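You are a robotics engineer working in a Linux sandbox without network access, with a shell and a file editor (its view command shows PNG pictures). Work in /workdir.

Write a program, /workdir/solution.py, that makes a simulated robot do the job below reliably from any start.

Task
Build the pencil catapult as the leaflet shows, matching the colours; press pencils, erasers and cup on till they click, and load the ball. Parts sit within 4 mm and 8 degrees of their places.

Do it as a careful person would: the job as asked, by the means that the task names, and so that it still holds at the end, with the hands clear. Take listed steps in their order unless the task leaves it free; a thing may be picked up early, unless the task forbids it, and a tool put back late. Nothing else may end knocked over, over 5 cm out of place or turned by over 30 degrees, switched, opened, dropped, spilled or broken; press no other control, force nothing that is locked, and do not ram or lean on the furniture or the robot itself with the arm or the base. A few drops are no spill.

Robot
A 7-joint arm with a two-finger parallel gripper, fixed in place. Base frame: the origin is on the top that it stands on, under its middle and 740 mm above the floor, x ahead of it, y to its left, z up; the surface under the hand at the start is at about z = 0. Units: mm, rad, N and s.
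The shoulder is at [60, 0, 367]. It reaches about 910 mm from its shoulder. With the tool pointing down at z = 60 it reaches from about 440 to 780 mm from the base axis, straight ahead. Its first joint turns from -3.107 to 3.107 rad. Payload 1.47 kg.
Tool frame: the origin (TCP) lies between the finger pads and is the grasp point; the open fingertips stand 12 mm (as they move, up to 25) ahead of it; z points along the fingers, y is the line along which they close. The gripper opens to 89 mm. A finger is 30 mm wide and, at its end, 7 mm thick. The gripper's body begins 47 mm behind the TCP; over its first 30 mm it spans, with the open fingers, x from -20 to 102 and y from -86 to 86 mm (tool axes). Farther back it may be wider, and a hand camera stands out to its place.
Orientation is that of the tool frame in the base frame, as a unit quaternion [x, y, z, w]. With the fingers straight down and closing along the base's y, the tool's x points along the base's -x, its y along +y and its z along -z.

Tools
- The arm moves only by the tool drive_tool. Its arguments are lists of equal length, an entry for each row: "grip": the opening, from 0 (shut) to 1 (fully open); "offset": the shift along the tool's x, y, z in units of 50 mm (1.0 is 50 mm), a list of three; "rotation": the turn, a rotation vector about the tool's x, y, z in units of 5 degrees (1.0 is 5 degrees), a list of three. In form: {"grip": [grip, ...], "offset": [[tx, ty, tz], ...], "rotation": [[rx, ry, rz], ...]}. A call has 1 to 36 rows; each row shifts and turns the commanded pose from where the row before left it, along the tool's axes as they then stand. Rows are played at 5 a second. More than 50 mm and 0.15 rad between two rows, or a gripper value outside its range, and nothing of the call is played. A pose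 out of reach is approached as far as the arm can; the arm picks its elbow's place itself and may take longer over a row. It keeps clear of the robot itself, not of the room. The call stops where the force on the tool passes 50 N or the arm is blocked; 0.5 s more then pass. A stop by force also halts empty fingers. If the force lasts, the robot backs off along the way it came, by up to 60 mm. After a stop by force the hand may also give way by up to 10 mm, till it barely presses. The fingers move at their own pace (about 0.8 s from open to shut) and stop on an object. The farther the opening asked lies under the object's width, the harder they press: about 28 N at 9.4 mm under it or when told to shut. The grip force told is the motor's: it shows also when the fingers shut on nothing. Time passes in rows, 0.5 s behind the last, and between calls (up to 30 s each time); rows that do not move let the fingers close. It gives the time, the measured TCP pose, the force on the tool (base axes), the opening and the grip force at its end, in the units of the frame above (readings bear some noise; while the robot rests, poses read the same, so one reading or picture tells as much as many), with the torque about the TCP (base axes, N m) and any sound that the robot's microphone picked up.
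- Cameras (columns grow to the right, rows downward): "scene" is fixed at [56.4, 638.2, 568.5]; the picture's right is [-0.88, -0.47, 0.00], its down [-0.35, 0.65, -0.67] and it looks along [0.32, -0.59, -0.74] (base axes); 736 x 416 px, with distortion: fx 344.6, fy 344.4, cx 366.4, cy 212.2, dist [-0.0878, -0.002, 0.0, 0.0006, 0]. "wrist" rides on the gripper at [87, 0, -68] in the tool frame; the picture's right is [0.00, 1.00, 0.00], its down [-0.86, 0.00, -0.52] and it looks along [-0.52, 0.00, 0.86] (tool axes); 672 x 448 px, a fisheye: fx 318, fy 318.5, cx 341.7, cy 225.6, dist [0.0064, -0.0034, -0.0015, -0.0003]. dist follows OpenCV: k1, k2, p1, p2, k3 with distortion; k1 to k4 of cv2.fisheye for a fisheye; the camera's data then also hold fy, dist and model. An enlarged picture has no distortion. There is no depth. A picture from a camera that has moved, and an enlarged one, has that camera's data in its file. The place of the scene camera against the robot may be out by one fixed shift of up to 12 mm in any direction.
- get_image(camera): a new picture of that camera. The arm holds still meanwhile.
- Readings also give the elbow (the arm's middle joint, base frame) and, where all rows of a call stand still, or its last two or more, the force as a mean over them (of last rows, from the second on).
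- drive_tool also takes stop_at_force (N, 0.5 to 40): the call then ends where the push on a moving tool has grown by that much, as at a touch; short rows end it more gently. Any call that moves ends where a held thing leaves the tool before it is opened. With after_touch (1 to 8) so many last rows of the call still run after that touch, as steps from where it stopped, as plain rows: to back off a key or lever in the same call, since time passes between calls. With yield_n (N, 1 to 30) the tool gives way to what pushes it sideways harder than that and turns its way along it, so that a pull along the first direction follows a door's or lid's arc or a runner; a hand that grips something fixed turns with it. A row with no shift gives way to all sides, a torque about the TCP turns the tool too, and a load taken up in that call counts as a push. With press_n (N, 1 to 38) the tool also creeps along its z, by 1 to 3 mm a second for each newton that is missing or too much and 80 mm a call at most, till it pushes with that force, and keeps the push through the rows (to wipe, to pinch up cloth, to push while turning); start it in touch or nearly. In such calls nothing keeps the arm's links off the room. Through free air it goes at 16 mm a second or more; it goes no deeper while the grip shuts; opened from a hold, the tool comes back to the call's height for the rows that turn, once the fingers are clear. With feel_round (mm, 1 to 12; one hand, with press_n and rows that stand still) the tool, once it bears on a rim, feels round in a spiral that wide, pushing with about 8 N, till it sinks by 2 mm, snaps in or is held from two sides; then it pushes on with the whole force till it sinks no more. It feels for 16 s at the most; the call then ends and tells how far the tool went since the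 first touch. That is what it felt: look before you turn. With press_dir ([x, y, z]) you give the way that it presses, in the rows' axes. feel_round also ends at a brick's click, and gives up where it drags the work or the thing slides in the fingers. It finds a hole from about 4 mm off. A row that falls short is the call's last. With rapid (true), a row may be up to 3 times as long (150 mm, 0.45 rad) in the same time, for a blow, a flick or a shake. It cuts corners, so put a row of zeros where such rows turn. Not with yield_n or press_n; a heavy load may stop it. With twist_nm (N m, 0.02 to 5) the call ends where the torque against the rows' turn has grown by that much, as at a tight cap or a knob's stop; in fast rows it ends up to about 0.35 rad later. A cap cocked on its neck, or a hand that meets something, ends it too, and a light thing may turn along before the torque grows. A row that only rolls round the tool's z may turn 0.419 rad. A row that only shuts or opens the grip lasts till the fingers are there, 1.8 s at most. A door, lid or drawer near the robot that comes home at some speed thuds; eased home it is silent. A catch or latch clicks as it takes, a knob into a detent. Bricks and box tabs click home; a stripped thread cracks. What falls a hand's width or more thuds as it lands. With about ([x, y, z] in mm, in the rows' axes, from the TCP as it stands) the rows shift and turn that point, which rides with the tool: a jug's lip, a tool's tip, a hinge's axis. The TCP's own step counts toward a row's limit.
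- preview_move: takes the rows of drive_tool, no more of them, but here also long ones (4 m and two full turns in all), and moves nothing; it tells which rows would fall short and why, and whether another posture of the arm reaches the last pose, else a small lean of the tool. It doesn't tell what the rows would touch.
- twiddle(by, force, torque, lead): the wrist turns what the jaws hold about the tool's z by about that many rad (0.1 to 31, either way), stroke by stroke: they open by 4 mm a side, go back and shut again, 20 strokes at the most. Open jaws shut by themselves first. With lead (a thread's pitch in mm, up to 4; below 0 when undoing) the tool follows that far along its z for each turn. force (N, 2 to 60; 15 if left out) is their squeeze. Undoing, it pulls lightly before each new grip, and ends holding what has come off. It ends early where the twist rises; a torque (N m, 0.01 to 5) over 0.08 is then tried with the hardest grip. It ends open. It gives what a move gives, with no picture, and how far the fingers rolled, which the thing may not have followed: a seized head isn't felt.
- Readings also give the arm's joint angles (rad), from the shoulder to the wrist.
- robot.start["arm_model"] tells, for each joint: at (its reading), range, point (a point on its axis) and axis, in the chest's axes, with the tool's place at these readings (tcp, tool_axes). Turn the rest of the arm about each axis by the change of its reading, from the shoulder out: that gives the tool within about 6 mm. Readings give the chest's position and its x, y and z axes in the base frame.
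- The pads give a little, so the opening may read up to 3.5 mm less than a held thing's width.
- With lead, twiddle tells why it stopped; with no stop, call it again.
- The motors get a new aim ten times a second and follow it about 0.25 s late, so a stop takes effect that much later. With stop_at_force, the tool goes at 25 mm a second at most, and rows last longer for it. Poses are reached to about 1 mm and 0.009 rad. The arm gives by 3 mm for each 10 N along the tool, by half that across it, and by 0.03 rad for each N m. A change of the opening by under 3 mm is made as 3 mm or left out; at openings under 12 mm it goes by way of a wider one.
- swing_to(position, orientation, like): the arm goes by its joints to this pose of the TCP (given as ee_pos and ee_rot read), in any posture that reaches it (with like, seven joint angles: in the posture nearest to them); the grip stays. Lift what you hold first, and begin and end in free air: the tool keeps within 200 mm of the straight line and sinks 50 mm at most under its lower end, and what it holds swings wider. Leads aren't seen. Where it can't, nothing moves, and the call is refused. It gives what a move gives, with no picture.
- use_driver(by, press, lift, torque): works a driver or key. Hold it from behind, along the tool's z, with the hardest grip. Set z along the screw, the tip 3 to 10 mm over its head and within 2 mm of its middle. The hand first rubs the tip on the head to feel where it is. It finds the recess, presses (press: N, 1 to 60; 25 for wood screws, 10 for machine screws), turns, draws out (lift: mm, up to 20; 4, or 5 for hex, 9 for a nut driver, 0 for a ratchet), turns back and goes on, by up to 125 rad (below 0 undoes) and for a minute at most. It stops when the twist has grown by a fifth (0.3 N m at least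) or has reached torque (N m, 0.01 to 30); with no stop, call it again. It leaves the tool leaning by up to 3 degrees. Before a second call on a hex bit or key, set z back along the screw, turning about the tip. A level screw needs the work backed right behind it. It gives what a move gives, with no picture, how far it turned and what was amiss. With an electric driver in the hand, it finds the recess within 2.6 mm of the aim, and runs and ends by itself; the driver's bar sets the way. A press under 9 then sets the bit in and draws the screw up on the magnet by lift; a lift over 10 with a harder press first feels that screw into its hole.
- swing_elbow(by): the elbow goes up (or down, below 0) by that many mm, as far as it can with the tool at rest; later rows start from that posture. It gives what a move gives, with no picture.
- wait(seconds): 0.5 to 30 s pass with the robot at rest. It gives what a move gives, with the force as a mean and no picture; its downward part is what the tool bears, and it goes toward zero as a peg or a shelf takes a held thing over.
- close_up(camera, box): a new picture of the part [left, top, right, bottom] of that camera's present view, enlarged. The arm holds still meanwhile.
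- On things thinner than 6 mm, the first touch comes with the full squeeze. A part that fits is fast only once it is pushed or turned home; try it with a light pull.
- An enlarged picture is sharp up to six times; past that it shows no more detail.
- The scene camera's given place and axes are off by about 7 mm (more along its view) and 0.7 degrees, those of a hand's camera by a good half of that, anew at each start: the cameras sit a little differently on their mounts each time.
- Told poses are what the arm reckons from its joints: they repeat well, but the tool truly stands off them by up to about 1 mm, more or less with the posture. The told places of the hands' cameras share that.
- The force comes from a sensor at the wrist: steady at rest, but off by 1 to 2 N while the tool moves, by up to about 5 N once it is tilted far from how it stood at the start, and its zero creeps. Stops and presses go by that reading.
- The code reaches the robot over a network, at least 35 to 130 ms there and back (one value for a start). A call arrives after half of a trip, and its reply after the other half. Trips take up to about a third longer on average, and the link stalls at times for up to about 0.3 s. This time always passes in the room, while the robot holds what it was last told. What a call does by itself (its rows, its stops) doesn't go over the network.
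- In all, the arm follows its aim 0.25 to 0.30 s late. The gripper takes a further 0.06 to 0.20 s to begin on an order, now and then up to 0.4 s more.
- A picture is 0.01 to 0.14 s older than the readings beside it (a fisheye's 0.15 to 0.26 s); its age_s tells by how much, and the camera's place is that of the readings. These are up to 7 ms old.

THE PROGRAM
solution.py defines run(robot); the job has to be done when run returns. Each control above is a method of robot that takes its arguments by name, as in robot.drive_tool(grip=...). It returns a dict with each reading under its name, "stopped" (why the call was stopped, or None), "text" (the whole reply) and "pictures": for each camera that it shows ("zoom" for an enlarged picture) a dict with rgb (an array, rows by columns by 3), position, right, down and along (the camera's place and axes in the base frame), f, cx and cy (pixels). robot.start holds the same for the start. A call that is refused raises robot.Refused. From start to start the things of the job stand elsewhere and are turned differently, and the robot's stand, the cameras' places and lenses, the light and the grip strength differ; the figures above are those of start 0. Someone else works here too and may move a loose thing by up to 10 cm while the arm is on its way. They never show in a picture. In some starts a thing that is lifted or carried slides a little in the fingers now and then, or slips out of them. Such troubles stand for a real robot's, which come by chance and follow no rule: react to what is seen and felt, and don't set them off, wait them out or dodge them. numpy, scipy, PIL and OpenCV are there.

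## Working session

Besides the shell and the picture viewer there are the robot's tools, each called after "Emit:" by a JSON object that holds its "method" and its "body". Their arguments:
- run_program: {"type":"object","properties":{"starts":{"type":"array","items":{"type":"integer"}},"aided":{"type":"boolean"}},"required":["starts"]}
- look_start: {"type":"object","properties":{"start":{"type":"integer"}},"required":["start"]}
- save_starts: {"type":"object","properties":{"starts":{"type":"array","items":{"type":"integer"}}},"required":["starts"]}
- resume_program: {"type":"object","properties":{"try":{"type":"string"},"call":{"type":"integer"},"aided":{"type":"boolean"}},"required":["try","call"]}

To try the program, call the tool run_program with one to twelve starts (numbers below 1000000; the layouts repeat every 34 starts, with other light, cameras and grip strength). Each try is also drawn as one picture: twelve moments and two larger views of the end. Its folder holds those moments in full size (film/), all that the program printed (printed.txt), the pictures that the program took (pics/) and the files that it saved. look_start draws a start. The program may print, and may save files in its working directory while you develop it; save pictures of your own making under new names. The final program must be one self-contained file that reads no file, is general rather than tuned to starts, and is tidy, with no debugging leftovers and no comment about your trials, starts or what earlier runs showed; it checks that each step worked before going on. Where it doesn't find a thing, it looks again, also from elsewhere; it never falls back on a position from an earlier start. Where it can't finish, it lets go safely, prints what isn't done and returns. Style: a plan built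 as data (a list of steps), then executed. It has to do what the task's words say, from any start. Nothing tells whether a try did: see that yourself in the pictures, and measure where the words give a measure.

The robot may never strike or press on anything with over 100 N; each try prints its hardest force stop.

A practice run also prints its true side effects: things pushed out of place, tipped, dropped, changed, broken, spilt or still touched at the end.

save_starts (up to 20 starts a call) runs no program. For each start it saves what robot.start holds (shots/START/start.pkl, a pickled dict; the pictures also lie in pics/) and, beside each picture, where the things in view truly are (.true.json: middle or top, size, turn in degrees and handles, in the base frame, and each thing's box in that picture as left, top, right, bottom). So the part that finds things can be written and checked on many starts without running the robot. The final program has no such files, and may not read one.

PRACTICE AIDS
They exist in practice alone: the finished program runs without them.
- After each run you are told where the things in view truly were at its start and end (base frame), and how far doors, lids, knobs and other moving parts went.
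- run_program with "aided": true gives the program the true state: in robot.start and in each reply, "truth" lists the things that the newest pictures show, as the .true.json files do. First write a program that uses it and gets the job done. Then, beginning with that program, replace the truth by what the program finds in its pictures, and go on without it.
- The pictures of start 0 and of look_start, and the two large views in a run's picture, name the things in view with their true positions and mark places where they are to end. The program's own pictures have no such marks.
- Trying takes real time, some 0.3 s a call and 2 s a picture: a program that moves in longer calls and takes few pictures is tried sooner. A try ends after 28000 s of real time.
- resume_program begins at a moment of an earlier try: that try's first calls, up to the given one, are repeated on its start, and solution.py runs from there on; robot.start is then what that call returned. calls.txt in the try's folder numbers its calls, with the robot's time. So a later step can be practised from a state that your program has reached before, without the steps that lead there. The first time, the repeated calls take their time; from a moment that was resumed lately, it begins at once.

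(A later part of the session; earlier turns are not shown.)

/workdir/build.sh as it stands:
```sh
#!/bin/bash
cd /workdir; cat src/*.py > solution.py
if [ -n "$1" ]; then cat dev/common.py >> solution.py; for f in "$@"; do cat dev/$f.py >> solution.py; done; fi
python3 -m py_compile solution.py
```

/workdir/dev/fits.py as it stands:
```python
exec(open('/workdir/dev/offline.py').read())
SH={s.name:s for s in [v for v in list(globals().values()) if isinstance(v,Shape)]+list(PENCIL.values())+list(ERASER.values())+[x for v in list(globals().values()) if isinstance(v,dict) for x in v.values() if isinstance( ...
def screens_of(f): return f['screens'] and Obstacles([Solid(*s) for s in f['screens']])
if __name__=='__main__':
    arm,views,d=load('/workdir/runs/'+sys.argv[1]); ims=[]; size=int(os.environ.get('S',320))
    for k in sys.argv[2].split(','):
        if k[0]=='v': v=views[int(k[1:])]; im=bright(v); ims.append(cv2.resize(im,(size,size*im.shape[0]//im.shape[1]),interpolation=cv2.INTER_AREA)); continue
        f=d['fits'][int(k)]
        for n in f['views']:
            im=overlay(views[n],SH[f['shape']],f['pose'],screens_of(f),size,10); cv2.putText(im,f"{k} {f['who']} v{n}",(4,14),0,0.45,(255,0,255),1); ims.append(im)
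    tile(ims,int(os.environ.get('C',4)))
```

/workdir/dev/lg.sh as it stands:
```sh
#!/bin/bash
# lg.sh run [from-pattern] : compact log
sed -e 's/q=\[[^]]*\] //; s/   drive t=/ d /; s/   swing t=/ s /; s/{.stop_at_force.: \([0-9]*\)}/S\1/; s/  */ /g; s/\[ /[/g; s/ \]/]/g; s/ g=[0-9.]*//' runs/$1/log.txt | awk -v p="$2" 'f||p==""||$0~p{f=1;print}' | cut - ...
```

```bash
cd /workdir; dev/lg.sh 019_start1 | head -230
```

```text
== checkpoint 14 call 484 t=695.3
## step 7, green eraser on its pencil
 plan green eraser at [-165. 190. 19.] axis [-0.67 -0.74 -0.01] c=5.3 op=31.4 pick z[0.18 0.2 -0.96] place z[0.48 -0.84 -0.26] x[0.13 -0.22 0.97] held [-14. 0. 26.] 1.0s
 TROUBLE no free way to the next pose
 plan green eraser at [-165. 190. 19.] axis [-0.67 -0.74 -0.01] c=5.3 op=31.4 pick z[0.18 0.2 -0.96] place z[0.48 -0.84 -0.26] x[0.13 -0.22 0.97] held [-14. 0. 26.] 1.0s
 s 700.0 [-188.9 159.2 230.7] dq=0.03 op=23.9
 s 702.3 [-122.4 148. 122.2] dq=0.07 op=23.9
 d 703.3 n=1 [-122.3 147.9 122.7] F=[-1.3 -1.1 0.3] op=31.3 
 d 704.6 n=3 [-167.3 188.1 87.6] F=[-1.1 -1. 0.8] op=31.3 
 fit#0 measure green eraser v[0, 2] sup=0.99/0.98 n=88 d=[-0.86 0.18 0.1] [-0.33 0.3 -0.26] at [-153.78 203.53 19.12]
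 fit#1 measure green eraser v[0, 2] sup=0.60/0.58 n=115 d=[2.6 3.87 0.22] [0.04 -0.02 -0.73] at [-175.13 180.44 19.08]
 d 705.6 n=1 [-167.7 189. 87.4] F=[-0.9 -0.7 0.3] op=31.3 
 d 708.2 n=2 S6 [-167. 188.2 40.1] F=[-1. -1.1 0.7] op=31.3 
 d 709.4 n=1 [-167.7 188.7 40.3] F=[-1.1 -1.3 0.9] op=12.0 
 d 710.9 n=1 S20 [-167.6 188.8 62.3] F=[-1.1 -1.1 0.2] op=12.0 
 d 711.7 n=1 [-168.1 188.3 86.9] F=[-1. -1.1 0.1] op=12.0 
 s 712.9 [-167.9 187.7 207.9] dq=0.03 op=12.0
 swing REFUSED [1.63 0.4 -0.12 1.95 -0.21 0.61 -2.28] [1.46 1.1 -0.1 1.18 -0.67 1.95 2.54] it found no way there; nothing moved
 s 716.7 [-57.5 109.5 140.] dq=0.03 op=12.0
 s 720.5 [25.8 21.7 165.9] dq=0.02 op=12.0
 fit#2 measure_hold green eraser v[3] sup=0.75/0.75 n=12 d=[-0.75 0.21 -0.67] [-0.03 -0.01 -0.12] at [35.71 4.04 145.18]
 fit#3 measure_hold green eraser v[3] sup=1.00/1.00 n=12 d=[-1.12 0.4 -0.76] [0.01 0.62 0.05] at [35.58 3.97 144.92]
 d 722.5 n=1 [26.6 21. 151.9] F=[-0.9 -0.7 0.] op=12.0 
 d 723.9 n=3 S6 [26.1 20.7 142.9] F=[-1.2 -0.8 -0.1] op=15.5 
 d 726.0 n=1 S4 [26.3 21.4 116.8] F=[-1.9 0.2 1.1] op=15.5 ['stopped in row 1: the fo']
 d 727.2 n=3 [26.4 21.7 116.5] F=[-1.8 -0.8 6.8] op=15.5 
 d 728.4 n=3 [26.6 22.2 115.3] F=[-3.6 -1. 13.6] op=15.5 ['heard: snap']
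 d 729.2 n=1 [26.5 21.8 115.3] F=[-2.7 0.9 1.] op=15.5 
 d 730.2 n=1 [26.8 21. 115.2] F=[-1.4 -0.6 -0.3] op=23.9 
 d 731.6 n=4 [27.1 19.9 167.9] F=[-1.2 -1. -0.6] op=23.9 
 fit#4 is_in_place green eraser v[4] sup=1.00/1.00 n=37 d=[0.15 0.18 0.06] [-0.02 0.21 0.] at [36.08 3.17 92.36]
== checkpoint 15 call 512 t=732.8
## step 7, yellow eraser on its pencil
 plan yellow eraser at [-216. 279. 8.] axis [-1. 0.01 -0.] c=4.9 op=31.4 pick z[0.26 -0. -0.97] place z[0.84 -0.48 -0.26] x[-0.22 0.13 -0.97] held [14. 0. 26.] 0.4s
 s 735.9 [-219. 219.3 182.6] dq=0.01 op=23.9
 s 737.6 [-219.8 219.1 122.4] dq=0.01 op=23.9
 d 738.6 n=1 [-219.3 219.7 123.3] F=[-0.9 -0.9 0.5] op=31.3 
 d 739.9 n=3 [-218.8 278.9 87.5] F=[-1.6 -1. 0.1] op=31.3 
 fit#5 measure yellow eraser v[5, 7] sup=1.00/0.99 n=103 d=[0.03 0.9 0.2] [-0. -0.02 -0.46] at [-198. 279.99 8.31]
 fit#6 measure yellow eraser v[5, 7] sup=0.62/0.61 n=91 d=[1.76 0.83 0.17] [0. 0.02 -0.83] at [-232.77 280.74 8.29]
 d 741.1 n=1 [-218.8 280.7 88.6] F=[-1.3 -1.3 0.5] op=31.3 
 d 744.1 n=2 S6 [-218.5 280.3 30.3] F=[-1.1 -1. 0.6] op=31.3 
 d 745.3 n=1 [-218.6 280.2 30.2] F=[-1.2 -1. 0.4] op=2.3 
 d 746.5 n=1 [-218.6 280.1 30.1] F=[-1.2 -1.3 0.5] op=31.3 
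 d 748.3 n=2 [-218.2 280.8 87.3] F=[-1.2 -1.1 0.2] op=31.3 
 TROUBLE the yellow eraser was not gripped
 plan yellow eraser at [-216. 280. 8.] axis [-1. 0.02 -0.] c=4.9 op=31.4 pick z[0.26 -0. -0.97] place z[0.84 -0.48 -0.26] x[-0.22 0.13 -0.97] held [14. 0. 26.] 0.3s
 s 750.1 [-219.5 219.7 122.4] dq=0.01 op=31.3
 d 751.6 n=1 [-220.2 220.6 123.1] F=[-1.2 -1.2 0.4] op=31.3 
 d 753.0 n=3 [-218.3 279.5 87.2] F=[-1. -1.3 0.1] op=31.3 
 fit#7 measure yellow eraser v[8, 10] sup=0.01/0.01 n=103 d=[-0.01 -0.01 -0.03] [-0. -0.04 -0.01] at [-198.01 279.98 8.3]
 fit#8 measure yellow eraser v[8, 10] sup=0.01/0.00 n=91 d=[0. -0.01 -0.02] [-0. -0.04 0.] at [-234.49 280.68 8.27]
 TROUBLE the yellow eraser is not where it was
 s 754.6 [-272.2 259.9 179.8] dq=0.01 op=31.3
 s 757.5 [-209.6 269.8 193.1] dq=0.02 op=31.3
 s 761.1 [-235.5 264.1 191.] dq=0.02 op=31.3
 search v[11, 12, 13] 1.1s [('yellow eraser', [-272.0, 359.0, 8.0])]
 plan REGRIP to [-260. 250. 8.][-0.71 -0.71 0.] yellow eraser at [-272. 359. 8.] axis [-0.88 0.48 -0.] c=7.7 op=51.5 pick z[0.24 0.44 -0.87] place z[-0. -0. -1.] x[-0.71 0.71 0.] held [-11. 18. 19.] 20.5s
 s 774.2 [-218.7 330.3 124.] dq=0.01 op=31.3
 d 775.4 n=1 [-218.8 330.6 123.6] F=[-1.6 -1.3 0.4] op=51.2 
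 d 776.8 n=3 [-272.1 359.1 88.8] F=[-1.5 -0.7 0.2] op=51.2 
 fit#9 measure yellow eraser v[14, 16] sup=0.97/0.92 n=73 d=[0.76 0.76 0.63] [-1.39 -2.55 1.07] at [-254.67 351.56 9.69]
 fit#10 measure yellow eraser v[14, 16] sup=0.55/0.32 n=72 d=[0.93 0.6 0.06] [-0.07 -0.13 0.68] at [-286.8 368.35 8.15]
 d 777.8 n=1 [-271.8 360.3 89.9] F=[-1.4 -0.8 0.6] op=51.2 
 d 780.7 n=2 S6 [-272.2 361. 31.] F=[-1.4 -1.1 0.6] op=51.2 
 d 781.9 n=1 [-272.2 360.9 31.] F=[-1.5 -1. 0.7] op=29.2 
 d 783.2 n=1 [-272.2 360.9 30.9] F=[-1.3 -1.3 0.4] op=52.1 
 d 784.3 n=2 [-272. 360.5 88.3] F=[-1.6 -1.1 0.3] op=52.1 
 TROUBLE the yellow eraser was not gripped
 plan REGRIP to [-260. 250. 8.][-0.71 -0.71 0.] yellow eraser at [-271. 360. 9.] axis [-0.89 0.46 -0.05] c=7.8 op=51.5 pick z[0.27 0.42 -0.86] place z[-0. -0. -1.] x[-0.71 0.71 0.] held [-10. 18. 19.] 9.8s
 s 795.2 [-237.9 341.5 103.4] dq=0.01 op=52.1
 d 796.0 n=1 [-236.8 341.1 103.9] F=[-1.5 -0.8 0.5] op=52.1 
 d 797.3 n=3 [-272.9 359.7 88.6] F=[-1.5 -1.1 0.2] op=52.1 
 fit#11 measure yellow eraser v[17, 19] sup=1.00/1.00 n=72 d=[0.48 -0.07 0.31] [-0.52 -0.91 0.83] at [-254.09 351.74 10.34]
 fit#12 measure yellow eraser v[17, 19] sup=0.62/0.53 n=72 d=[0.95 -0.26 0.39] [-0.16 -0.25 0.46] at [-286.12 368. 8.13]
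 d 798.4 n=1 [-271.8 359.9 88.9] F=[-1.3 -1.3 0.2] op=52.1 
 d 801.3 n=2 S6 [-272. 360.4 31.5] F=[-1.6 -0.9 0.5] op=52.1 
 d 803.2 n=1 [-272. 360.4 31.5] F=[-1.2 -1.6 0.7] op=30.0 
 d 804.7 n=1 S20 [-271.6 360. 53.6] F=[-0.9 -1.1 0.1] op=29.6 
 d 806.3 n=1 [-272. 360.1 88.2] F=[-1.4 -0.9 0.2] op=29.6 
 s 809.7 [-267.7 257.2 86.1] dq=0.01 op=29.6
 fit#13 measure_hold yellow eraser v[20] sup=0.56/0.56 n=27 d=[0.16 -0.01 0.2] [0.11 0. -0.08] at [-247.06 262.41 66.]
 fit#14 measure_hold yellow eraser v[20] sup=0.52/0.52 n=27 d=[3.93 -0.04 0.08] [0.11 -0. -0.08] at [-249.75 265.06 66.11]
 d 811.9 n=2 [-268. 257.4 43.4] F=[-1.1 -1.4 0.5] op=29.6 
 d 813.4 n=3 S6 [-267.3 257.8 33.5] F=[-0.9 -1.1 0.4] op=29.6 
 d 815.0 n=5 S3 [-267.6 257.9 28.9] F=[-1. -1.2 1.] op=29.6 ['stopped in row 5: the fo']
 d 815.8 n=1 [-267.6 257.9 28.9] F=[-0.9 -1.4 0.9] op=29.6 
 d 816.8 n=1 [-267.6 257.9 28.8] F=[-1. -1. 0.3] op=44.3 
 d 818.2 n=4 [-267.5 257.4 86.6] F=[-1.5 -1.2 0.2] op=44.3 
 plan yellow eraser at [-260. 250. 9.] axis [-0.71 -0.71 -0.] c=4.7 op=31.4 pick z[0.18 0.18 -0.97] place z[0.84 -0.48 -0.26] x[-0.22 0.13 -0.97] held [14. 0. 26.] 0.5s
 s 821.5 [-290.1 277.1 102.8] dq=0.01 op=44.3
 d 822.7 n=1 [-290.2 277.1 102.9] F=[-1.2 -1.3 0.4] op=31.3 
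 d 824.1 n=3 [-261.5 248.6 87.8] F=[-1.5 -1. 0.6] op=31.3 
 fit#15 measure yellow eraser v[21, 23] sup=0.99/0.99 n=94 d=[-1.4 1.01 -0.82] [-0.07 0.07 0.1] at [-248.49 264.24 8.25]
 fit#16 measure yellow eraser v[21, 23] sup=0.67/0.60 n=80 d=[-0.57 1.91 -0.7] [-0.13 0.13 -0.08] at [-273.46 239.32 8.36]
 d 825.1 n=1 [-262.7 249.9 86.9] F=[-1.2 -1.1 0.5] op=31.3 
 d 828.0 n=2 S6 [-263.1 249.9 29.4] F=[-1.4 -1.3 0.4] op=31.3 
 d 829.2 n=1 [-263.3 250.1 29.8] F=[-1.3 -1.1 0.6] op=12.0 
 d 830.7 n=1 S20 [-263. 249.1 51.5] F=[-1.4 -1.2 0.] op=12.0 
 d 831.7 n=1 [-263.7 249.7 87.5] F=[-1.4 -0.8 0.4] op=12.0 
 s 832.8 [-263.4 249.5 148.] dq=0.00 op=12.0
 s 834.5 [-158.8 77.3 100.8] dq=0.01 op=12.0
 s 836.2 [-54.6 -42.4 166.3] dq=0.03 op=12.0
 fit#17 measure_hold yellow eraser v[24] sup=0.97/0.97 n=24 d=[0.64 -0.22 0.61] [0. 0.48 -0.01] at [-35.9 -53.18 144.54]
 fit#18 measure_hold yellow eraser v[24] sup=0.95/0.95 n=24 d=[0.58 -0.22 0.81] [0. 0.2 -0.02] at [-35.64 -53.33 144.58]
 d 838.2 n=1 [-54.7 -41.5 152.3] F=[-1.6 -0.6 -0.1] op=12.0 
 d 839.6 n=3 S6 [-54.2 -41.8 142.3] F=[-1.7 -0.8 -0.1] op=15.5 
 d 841.7 n=1 S4 [-54.6 -41.6 114.7] F=[-1.9 -0.3 0.9] op=15.5 ['stopped in row 1: the fo']
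 d 842.9 n=3 [-54.4 -41.2 114.4] F=[-2.4 -1.3 7.9] op=15.5 
 d 844.1 n=3 [-54.2 -41.3 114.1] F=[-2.5 -1.4 14.] op=15.5 
 d 845.3 n=3 [-54.7 -40.9 113.2] F=[-2.3 -1.3 18.3] op=15.5 ['heard: snap']
 d 846.1 n=1 [-54.8 -41.2 113.4] F=[-1.3 -0.7 0.5] op=15.5 
 d 847.7 n=1 [-55. -41.1 113.1] F=[-1.6 -0.7 0.1] op=23.9 
 d 849.1 n=4 [-55.5 -41.7 165.5] F=[-1.7 -0.4 -0.1] op=23.9 
 fit#19 is_in_place yellow eraser v[25] sup=0.99/0.99 n=45 d=[0.36 0.26 0.09] [-0.2 -0.04 0.] at [-35.63 -52.8 92.39]
== checkpoint 16 call 597 t=850.4
## step 7, red eraser on its pencil
 plan red eraser at [-73. -275. 19.] axis [-0.99 0.14 -0.] c=10.5 op=31.4 pick z[0.26 -0.04 -0.97] place z[0.48 -0.84 -0.26] x[-0.13 0.22 -0.97] held [22. -0. 28.] 0.4s
 TROUBLE no free way to the next pose
 plan red eraser at [-73. -275. 19.] axis [-0.99 0.14 -0.] c=10.5 op=31.4 pick z[0.26 -0.04 -0.97] place z[0.48 -0.84 -0.26] x[-0.13 0.22 -0.97] held [22. -0. 28.] 0.3s
 s 852.6 [-55.6 -41.8 355.7] dq=0.03 op=23.9
 s 854.7 [74.8 -19.1 222.3] dq=0.09 op=23.9
 s 856.6 [-83.2 -273.9 87.8] dq=0.07 op=23.9
 d 857.6 n=1 [-83.1 -273.7 87.8] F=[-1.2 -0.7 0.1] op=31.3 
 d 858.7 n=2 [-83.1 -273.7 87.8] F=[-1.3 -0.8 0.1] op=31.3 
 fit#20 measure red eraser v[26, 28] sup=1.00/1.00 n=90 d=[-0.23 -0.59 0.12] [-0.05 -0.33 0.5] at [-55.16 -277.96 19.34]
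 fit#21 measure red eraser v[26, 28] sup=0.64/0.63 n=88 d=[2.52 -1.03 0.46] [0.24 1.67 0.01] at [-88.56 -273.37 20.08]
 d 859.7 n=1 [-83.1 -273.7 87.8] F=[-1.2 -1.1 0.2] op=31.3 
 d 862.2 n=2 S6 [-83.8 -274. 40.3] F=[-1.3 -1. 0.4] op=31.3 
 d 863.5 n=1 [-83.9 -274.2 40.3] F=[-1.2 -1.1 0.3] op=12.0 
 d 864.9 n=1 S20 [-83.6 -273.4 62.4] F=[-1.1 -1.2 0.1] op=12.0 
 d 865.8 n=1 [-84.1 -274.5 88.1] F=[-1.6 -0.9 0.] op=12.0 
 swing REFUSED [2.39 0.28 -1.54 2.9 -2.58 -0.09 -2.7] [1.97 0.52 -0.78 2.06 -1.65 1.09 -1.7] it found no way there; nothing moved
 s 868.0 [110.2 -39.1 200.8] dq=0.03 op=12.0
 s 869.6 [146.6 81.1 345.3] dq=0.04 op=12.0
 s 872.0 [-47. 21.5 358.3] dq=0.02 op=12.0
 s 873.1 [-45.8 21.7 169.4] dq=0.01 op=12.0
 fit#22 measure_hold red eraser v[29] sup=0.96/0.96 n=30 d=[0.77 -0.25 0.56] [0.01 -0.16 -0.03] at [-35.86 2.43 139.14]
 fit#23 measure_hold red eraser v[29] sup=0.96/0.96 n=30 d=[0.87 -0.24 0.59] [0. -0.61 -0.] at [-35.74 2.26 139.09]
 d 875.1 n=1 [-46.6 21.8 160.4] F=[-1.3 -0.4 -0.6] op=12.0 
 d 876.5 n=3 S6 [-46.5 22.1 151.1] F=[-1.6 -0.8 -0.2] op=15.5 
 d 878.6 n=1 S4 [-46.4 22.4 123.3] F=[-1.6 -0.6 0.8] op=15.5 ['stopped in row 1: the fo']
 d 879.8 n=3 [-46.2 22.7 123.1] F=[-2.4 -1.5 9.5] op=15.5 
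 d 881.0 n=3 [-46.2 22.8 123.] F=[-1.9 -1.1 11.2] op=15.5 
 d 882.2 n=3 [-46.1 22.9 122.] F=[-2.8 -2.2 16.5] op=15.5 ['heard: snap']
 d 883.0 n=1 [-46.5 22.7 122.1] F=[-1.5 -1.2 1.1] op=15.5 
 d 884.3 n=1 [-45.9 22.4 121.9] F=[-1.5 -0.7 -0.1] op=23.9 
 d 885.7 n=4 [-46.3 21.7 169.8] F=[-1.4 -0.6 -0.3] op=23.9 
 fit#24 is_in_place red eraser v[30] sup=0.99/0.99 n=46 d=[0.42 0.71 0.38] [-0.3 -0.03 0.] at [-35.57 3.62 92.68]
== checkpoint 17 call 628 t=886.9
## step 8, cup on the arm's peg
 TROUBLE no hold serves for the cup
 s 900.5 [-78. 191.5 250.6] dq=0.05 op=23.9
 s 901.4 [-78.5 191.2 191.6] dq=0.01 op=23.9
 s 904.9 [-57.1 112.9 160.4] dq=0.01 op=23.9
 s 909.5 [-107.2 167.2 191.5] dq=0.02 op=23.9
 search v[31, 32, 33] 1.3s [('cup', [-103.0, 192.0, 21.0])]
 plan cup at [-103. 192. 21.] axis [-0. 0. 1.] c=0.3 op=46.8 pick z[0. -0. -1.] place z[0. 0. -1.] x[0.26 -0.97 0.] held [0. 0. 28.] 32.9s
 s 914.4 [-85.7 135.1 121.9] dq=0.01 op=23.9
 d 915.6 n=1 [-85.6 135.1 121.9] F=[-1.1 -1.4 0.2] op=47.2 
 d 916.9 n=3 [-103.2 192.4 86.5] F=[-1.4 -0.9 0.3] op=47.2 
 fit#25 measure cup v[34, 36] sup=0.89/0.86 n=179 d=[0. -0.28 0.01] [-0.01 -0.13 0.] at [-102.61 191.7 11.01]
 fit#26 measure cup v[34, 36] sup=0.75/0.70 n=123 d=[0. -0.46 -0.] [0.01 -0. 0.] at [-102.64 191.53 31.]
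 d 918.0 n=1 [-103. 192.2 86.8] F=[-1.1 -1.2 0.] op=47.2 
 d 920.5 n=2 S6 [-102.8 191.8 39.8] F=[-1.2 -1.1 0.4] op=47.2 
 d 921.8 n=1 [-102.9 191.8 39.9] F=[-1.1 -1.4 0.7] op=30.9 
 d 923.3 n=1 S20 [-102.9 191.5 60.9] F=[-0.9 -1.1 0.] op=30.9 
 d 924.1 n=1 [-103.2 191.4 86.2] F=[-1.4 -1.4 -0.2] op=30.9 
 s 926.5 [-0.7 84.4 168.4] dq=0.01 op=30.9
 fit#27 measure_hold cup v[37] sup=0.96/0.96 n=69 d=[0.46 0.5 0.56] [-0.05 0.44 -0.] at [-0.9 83.84 139.05]
 fit#28 measure_hold cup v[37] sup=0.96/0.96 n=69 d=[0.43 0.51 0.61] [-0.06 0.47 0.] at [-0.92 83.86 139.]
 fit#29 sight throwing arm v[38] sup=0.62/0.62 n=22 d=[2.12 0.05 -0.] [-0. 0. -0.06] at [1.41 -26.28 75.74]
 d 928.8 n=1 [1.5 83.9 130.] F=[-1.3 -0.8 0.2] op=30.9 
 d 930.2 n=3 S6 [1.9 83.6 120.5] F=[-1.2 -1.1 0.3] op=30.9 
 d 931.5 n=1 S4 [2. 84.4 115.4] F=[-1.1 -0.8 -0.5] op=30.9 ['heard: snap', 'stopped in row 1: the fo']
 d 932.3 n=1 [0.9 83.9 116.3] F=[-1.4 -0.6 -1.2] op=30.9 
 d 933.5 n=1 [1. 84. 116.4] F=[-1.1 -1.3 0.3] op=39.9 
 d 934.9 n=4 [-0.3 83.3 176.5] F=[-1.2 -1. 0.3] op=39.9 
 fit#30 is_in_place cup v[39] sup=0.98/0.98 n=86 d=[-0.56 0.71 1.42] [-0.44 -0.12 0.] at [0.63 83.75 82.52]
== checkpoint 18 call 661 t=936.2
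## step 9, ball in the cup
 plan ball at [-54. -342. 23.] axis [-0.05 -0.08 1.] c=5.4 op=37.4 pick z[-0.5 -0.41 -0.77] place z[0.35 -0.61 -0.71] x[-0.35 0.61 -0.71] held [10. -0. 21.] 1.4s
 s 941.2 [-88.6 -294.3 187.5] dq=0.00 op=39.9
 s 942.3 [-88.3 -293.4 127.7] dq=0.01 op=39.9
 d 943.6 n=1 [-88.7 -293.7 127.4] F=[-0.5 -1.2 -0.1] op=36.8 
 d 945.0 n=3 [-49. -339.3 92.3] F=[-1.2 -1.1 -0.2] op=36.8 
 fit#31 measure ball v[40, 42] sup=0.82/0.81 n=73 d=[-0.63 -0.01 -0.6] [0. 0. 0.] at [-54.35 -342.44 22.]
 d 946.0 n=1 [-49.9 -338.5 91.5] F=[-0.9 -1.1 0.2] op=36.8 
 d 948.5 n=2 S6 [-49.6 -339.1 45.1] F=[-1.2 -1.4 -0.4] op=36.8 
 d 949.5 n=1 [-49.5 -339.1 45.1] F=[-0.9 -1.5 -0.2] op=22.5 
 d 951.0 n=1 S20 [-50. -338.6 66.8] F=[-1. -0.9 -0.2] op=22.5 
 d 951.8 n=1 [-50.4 -339.2 91.9] F=[-1.2 -1.5 -1.] op=22.5 
 s 954.5 [-4.2 91.2 293.8] dq=0.03 op=22.5
 s 955.6 [-3.5 90.5 173.2] dq=0.04 op=22.5
 fit#32 measure_hold ball v[43] sup=0.80/0.80 n=25 d=[0.46 -0.29 -0.05] [0. 0. 0.] at [-0.39 84.2 150.92]
 fit#33 measure_hold ball v[43] sup=0.79/0.79 n=25 d=[1.53 -0.41 -1.33] [0. 0. 0.] at [-1.33 85.57 151.06]
 fit#34 sight cup v[44] sup=0.91/0.91 n=83 d=[0.63 -0.59 0.01] [-0. -0. 0.] at [1.26 83.16 82.53]
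 d 957.9 n=1 [-2.5 89.4 141.8] F=[-1.1 -1.1 -0.3] op=22.5 
 d 959.3 n=3 S6 [-1.9 89.7 132.] F=[-1.1 -0.8 0.1] op=22.5 
 d 960.5 n=1 [-2. 89.6 131.9] F=[-1.2 -1. 0.] op=30.4 
 d 961.9 n=4 [-2.1 89.9 173.4] F=[-1.3 -1. -0.5] op=30.4 
 fit#35 is_in_place ball v[45] sup=0.98/0.98 n=18 d=[0.31 0.2 3.47] [0. 0. 0.] at [1.57 83.37 102.87]
 s 964.1 [11.7 97.2 202.2] dq=0.01 op=30.4
 fit#36 is_in_place ball v[46] sup=0.90/0.90 n=19 d=[0.63 -0.85 3.36] [0. 0. 0.] at [1.89 82.31 102.76]
 s 968.9 [-17.8 79.9 203.2] dq=0.01 op=30.4
 fit#37 is_in_place ball v[47] sup=1.00/1.00 n=19 d=[0.32 -0.43 4.01] [0. 0. 0.] at [1.58 82.73 103.41]
 TROUBLE the ball is not in its place
 s 971.6 [26.1 82.8 191.3] dq=0.08 op=30.4
 s 974.5 [71.1 25.3 160.4] dq=0.06 op=30.4
 s 978.9 [-2.8 59.1 251.3] dq=0.02 op=30.4
 s 979.9 [-2.8 59.5 190.9] dq=0.02 op=30.4
 search v[48, 49, 50] 1.1s [('ball', None)]
 s 985.5 [-56.3 0.2 229.3] dq=0.07 op=30.4
 s 986.4 [-56.3 0.1 169.7] dq=0.07 op=30.4
 s 989.2 [-22.3 -250.3 179.7] dq=0.01 op=30.4
 s 991.7 [26.5 -329.5 199.2] dq=0.01 op=30.4
 s 994.6 [74.4 -256.1 211.] dq=0.01 op=30.4
 s 998.5 [-21.7 214.9 158.3] dq=0.01 op=30.4
 s 1001.8 [-31. 249. 210.3] dq=0.01 op=30.4
 s 1006.2 [-120.2 263.2 211.6] dq=0.01 op=30.4
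 s 1013.0 [-16.1 -5.5 201.3] dq=0.12 op=30.4
 search v[51, 52, 53, 54, 55, 56, 57, 58] 3.2s [('ball', None)]
 s 1021.9 [-105.9 16.1 195.6] dq=0.09 op=30.4
 s 1024.7 [-69.9 -232.1 203.] dq=0.01 op=30.4
 s 1027.4 [20.9 -255.5 203.] dq=0.01 op=30.4
 s 1030.9 [86.6 -249.2 210.7] dq=0.03 op=30.4
 s 1034.8 [70.3 238. 210.2] dq=0.01 op=30.4
 s 1039.2 [-34.7 297.2 220.] dq=0.01 op=30.4
 s 1041.8 [-87. 269.8 202.3] dq=0.02 op=30.4
 s 1045.3 [23.7 40.4 194.9] dq=0.02 op=30.4
```

View /workdir/runs/019_start1/film.png

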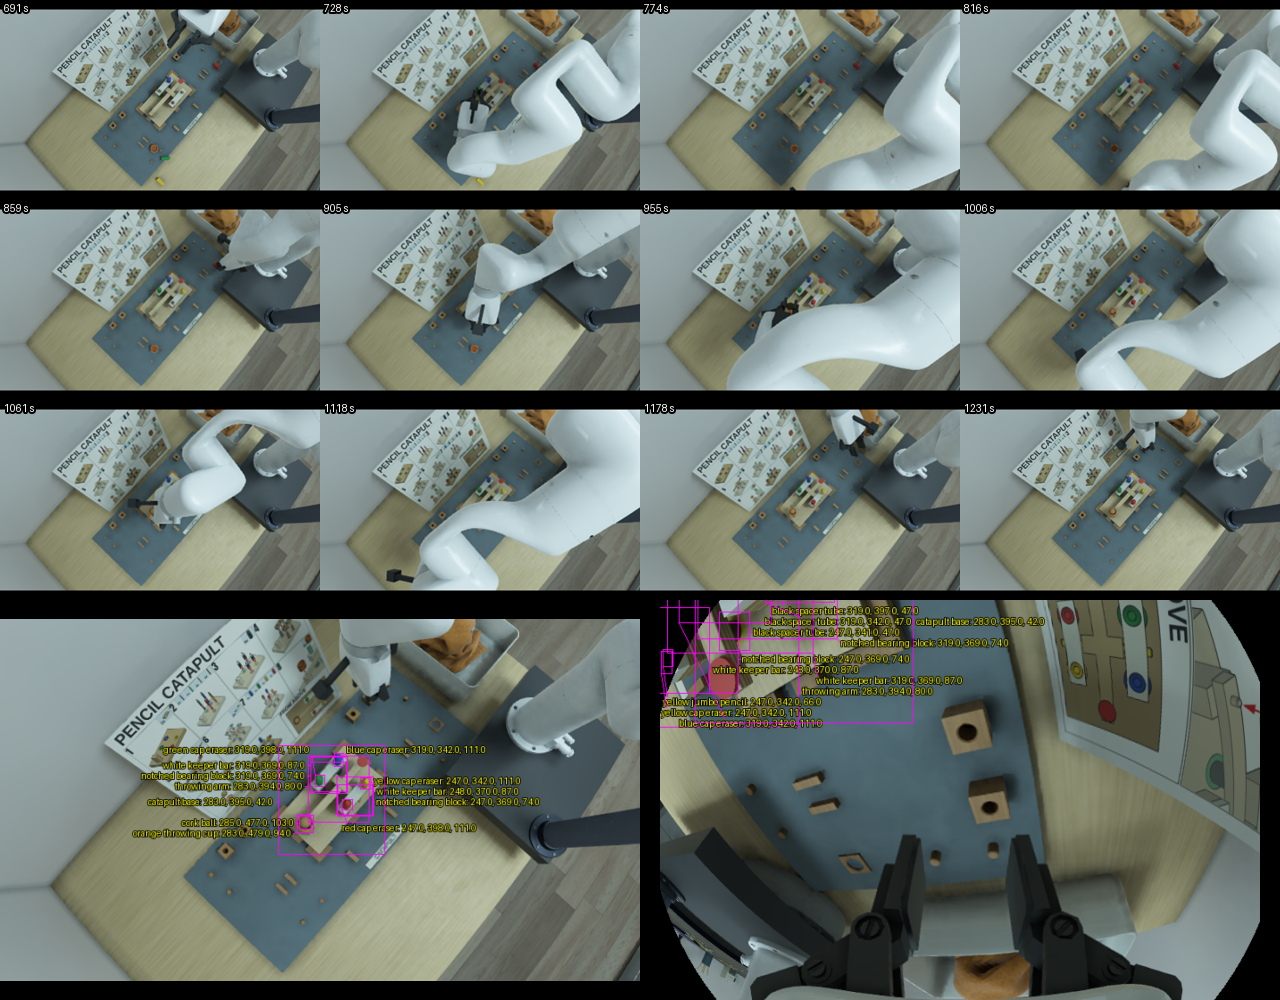

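```bash
cd /workdir; grep -n "t=85[4-9]\|t=86[0-9]" runs/019_start1/log.txt | cut -c1-170; sed -n 612,622p runs/019_start1/calls.txt | cut -c1-200; python3 dev/fits.py 019_start1 29,30,35,13; ./build.sh survey
```

```text
122:   swing t=854.7 [ 74.8 -19.1 222.3] q=[ 1.94  0.24 -0.69  2.48 -1.72  0.91 -1.75] dq=0.09 op=23.9
123:   swing t=856.6 [ -83.2 -273.9   87.8] q=[ 2.36  0.28 -1.54  2.9  -2.53 -0.1  -2.76] dq=0.07 op=23.9
124:   drive t=857.6 n=1  [ -83.1 -273.7   87.8] F=[-1.2 -0.7  0.1] op=31.3 g=0.0 
125:   drive t=858.7 n=2  [ -83.1 -273.7   87.8] F=[-1.3 -0.8  0.1] op=31.3 g=0.0 
128:   drive t=859.7 n=1  [ -83.1 -273.7   87.8] F=[-1.2 -1.1  0.2] op=31.3 g=0.1 
129:   drive t=862.2 n=2 {'stop_at_force': 6} [ -83.8 -274.    40.3] F=[-1.3 -1.   0.4] op=31.3 g=0.1 
130:   drive t=863.5 n=1  [ -83.9 -274.2   40.3] F=[-1.2 -1.1  0.3] op=12.0 g=21.6 
131:   drive t=864.9 n=1 {'stop_at_force': 20} [ -83.6 -273.4   62.4] F=[-1.1 -1.2  0.1] op=12.0 g=20.9 
132:   drive t=865.8 n=1  [ -84.1 -274.5   88.1] F=[-1.6 -0.9  0. ] op=12.0 g=21.8 
134:   swing t=868.0 [110.2 -39.1 200.8] q=[ 2.15  0.36 -1.13  2.49 -2.11  0.52 -2.23] dq=0.03 op=12.0
135:   swing t=869.6 [146.6  81.1 345.3] q=[ 1.93  0.5  -0.74  2.06 -1.67  1.11 -1.7 ] dq=0.04 op=12.0
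612 872.0 s swing_to
613 873.1 s swing_to
614 874.2 s wait
615 874.3 s close_up
616 875.1 s drive_tool
617 876.5 s drive_tool
618 878.6 s drive_tool
619 879.8 s drive_tool
620 881.0 s drive_tool
621 882.2 s drive_tool
622 883.0 s drive_tool
```

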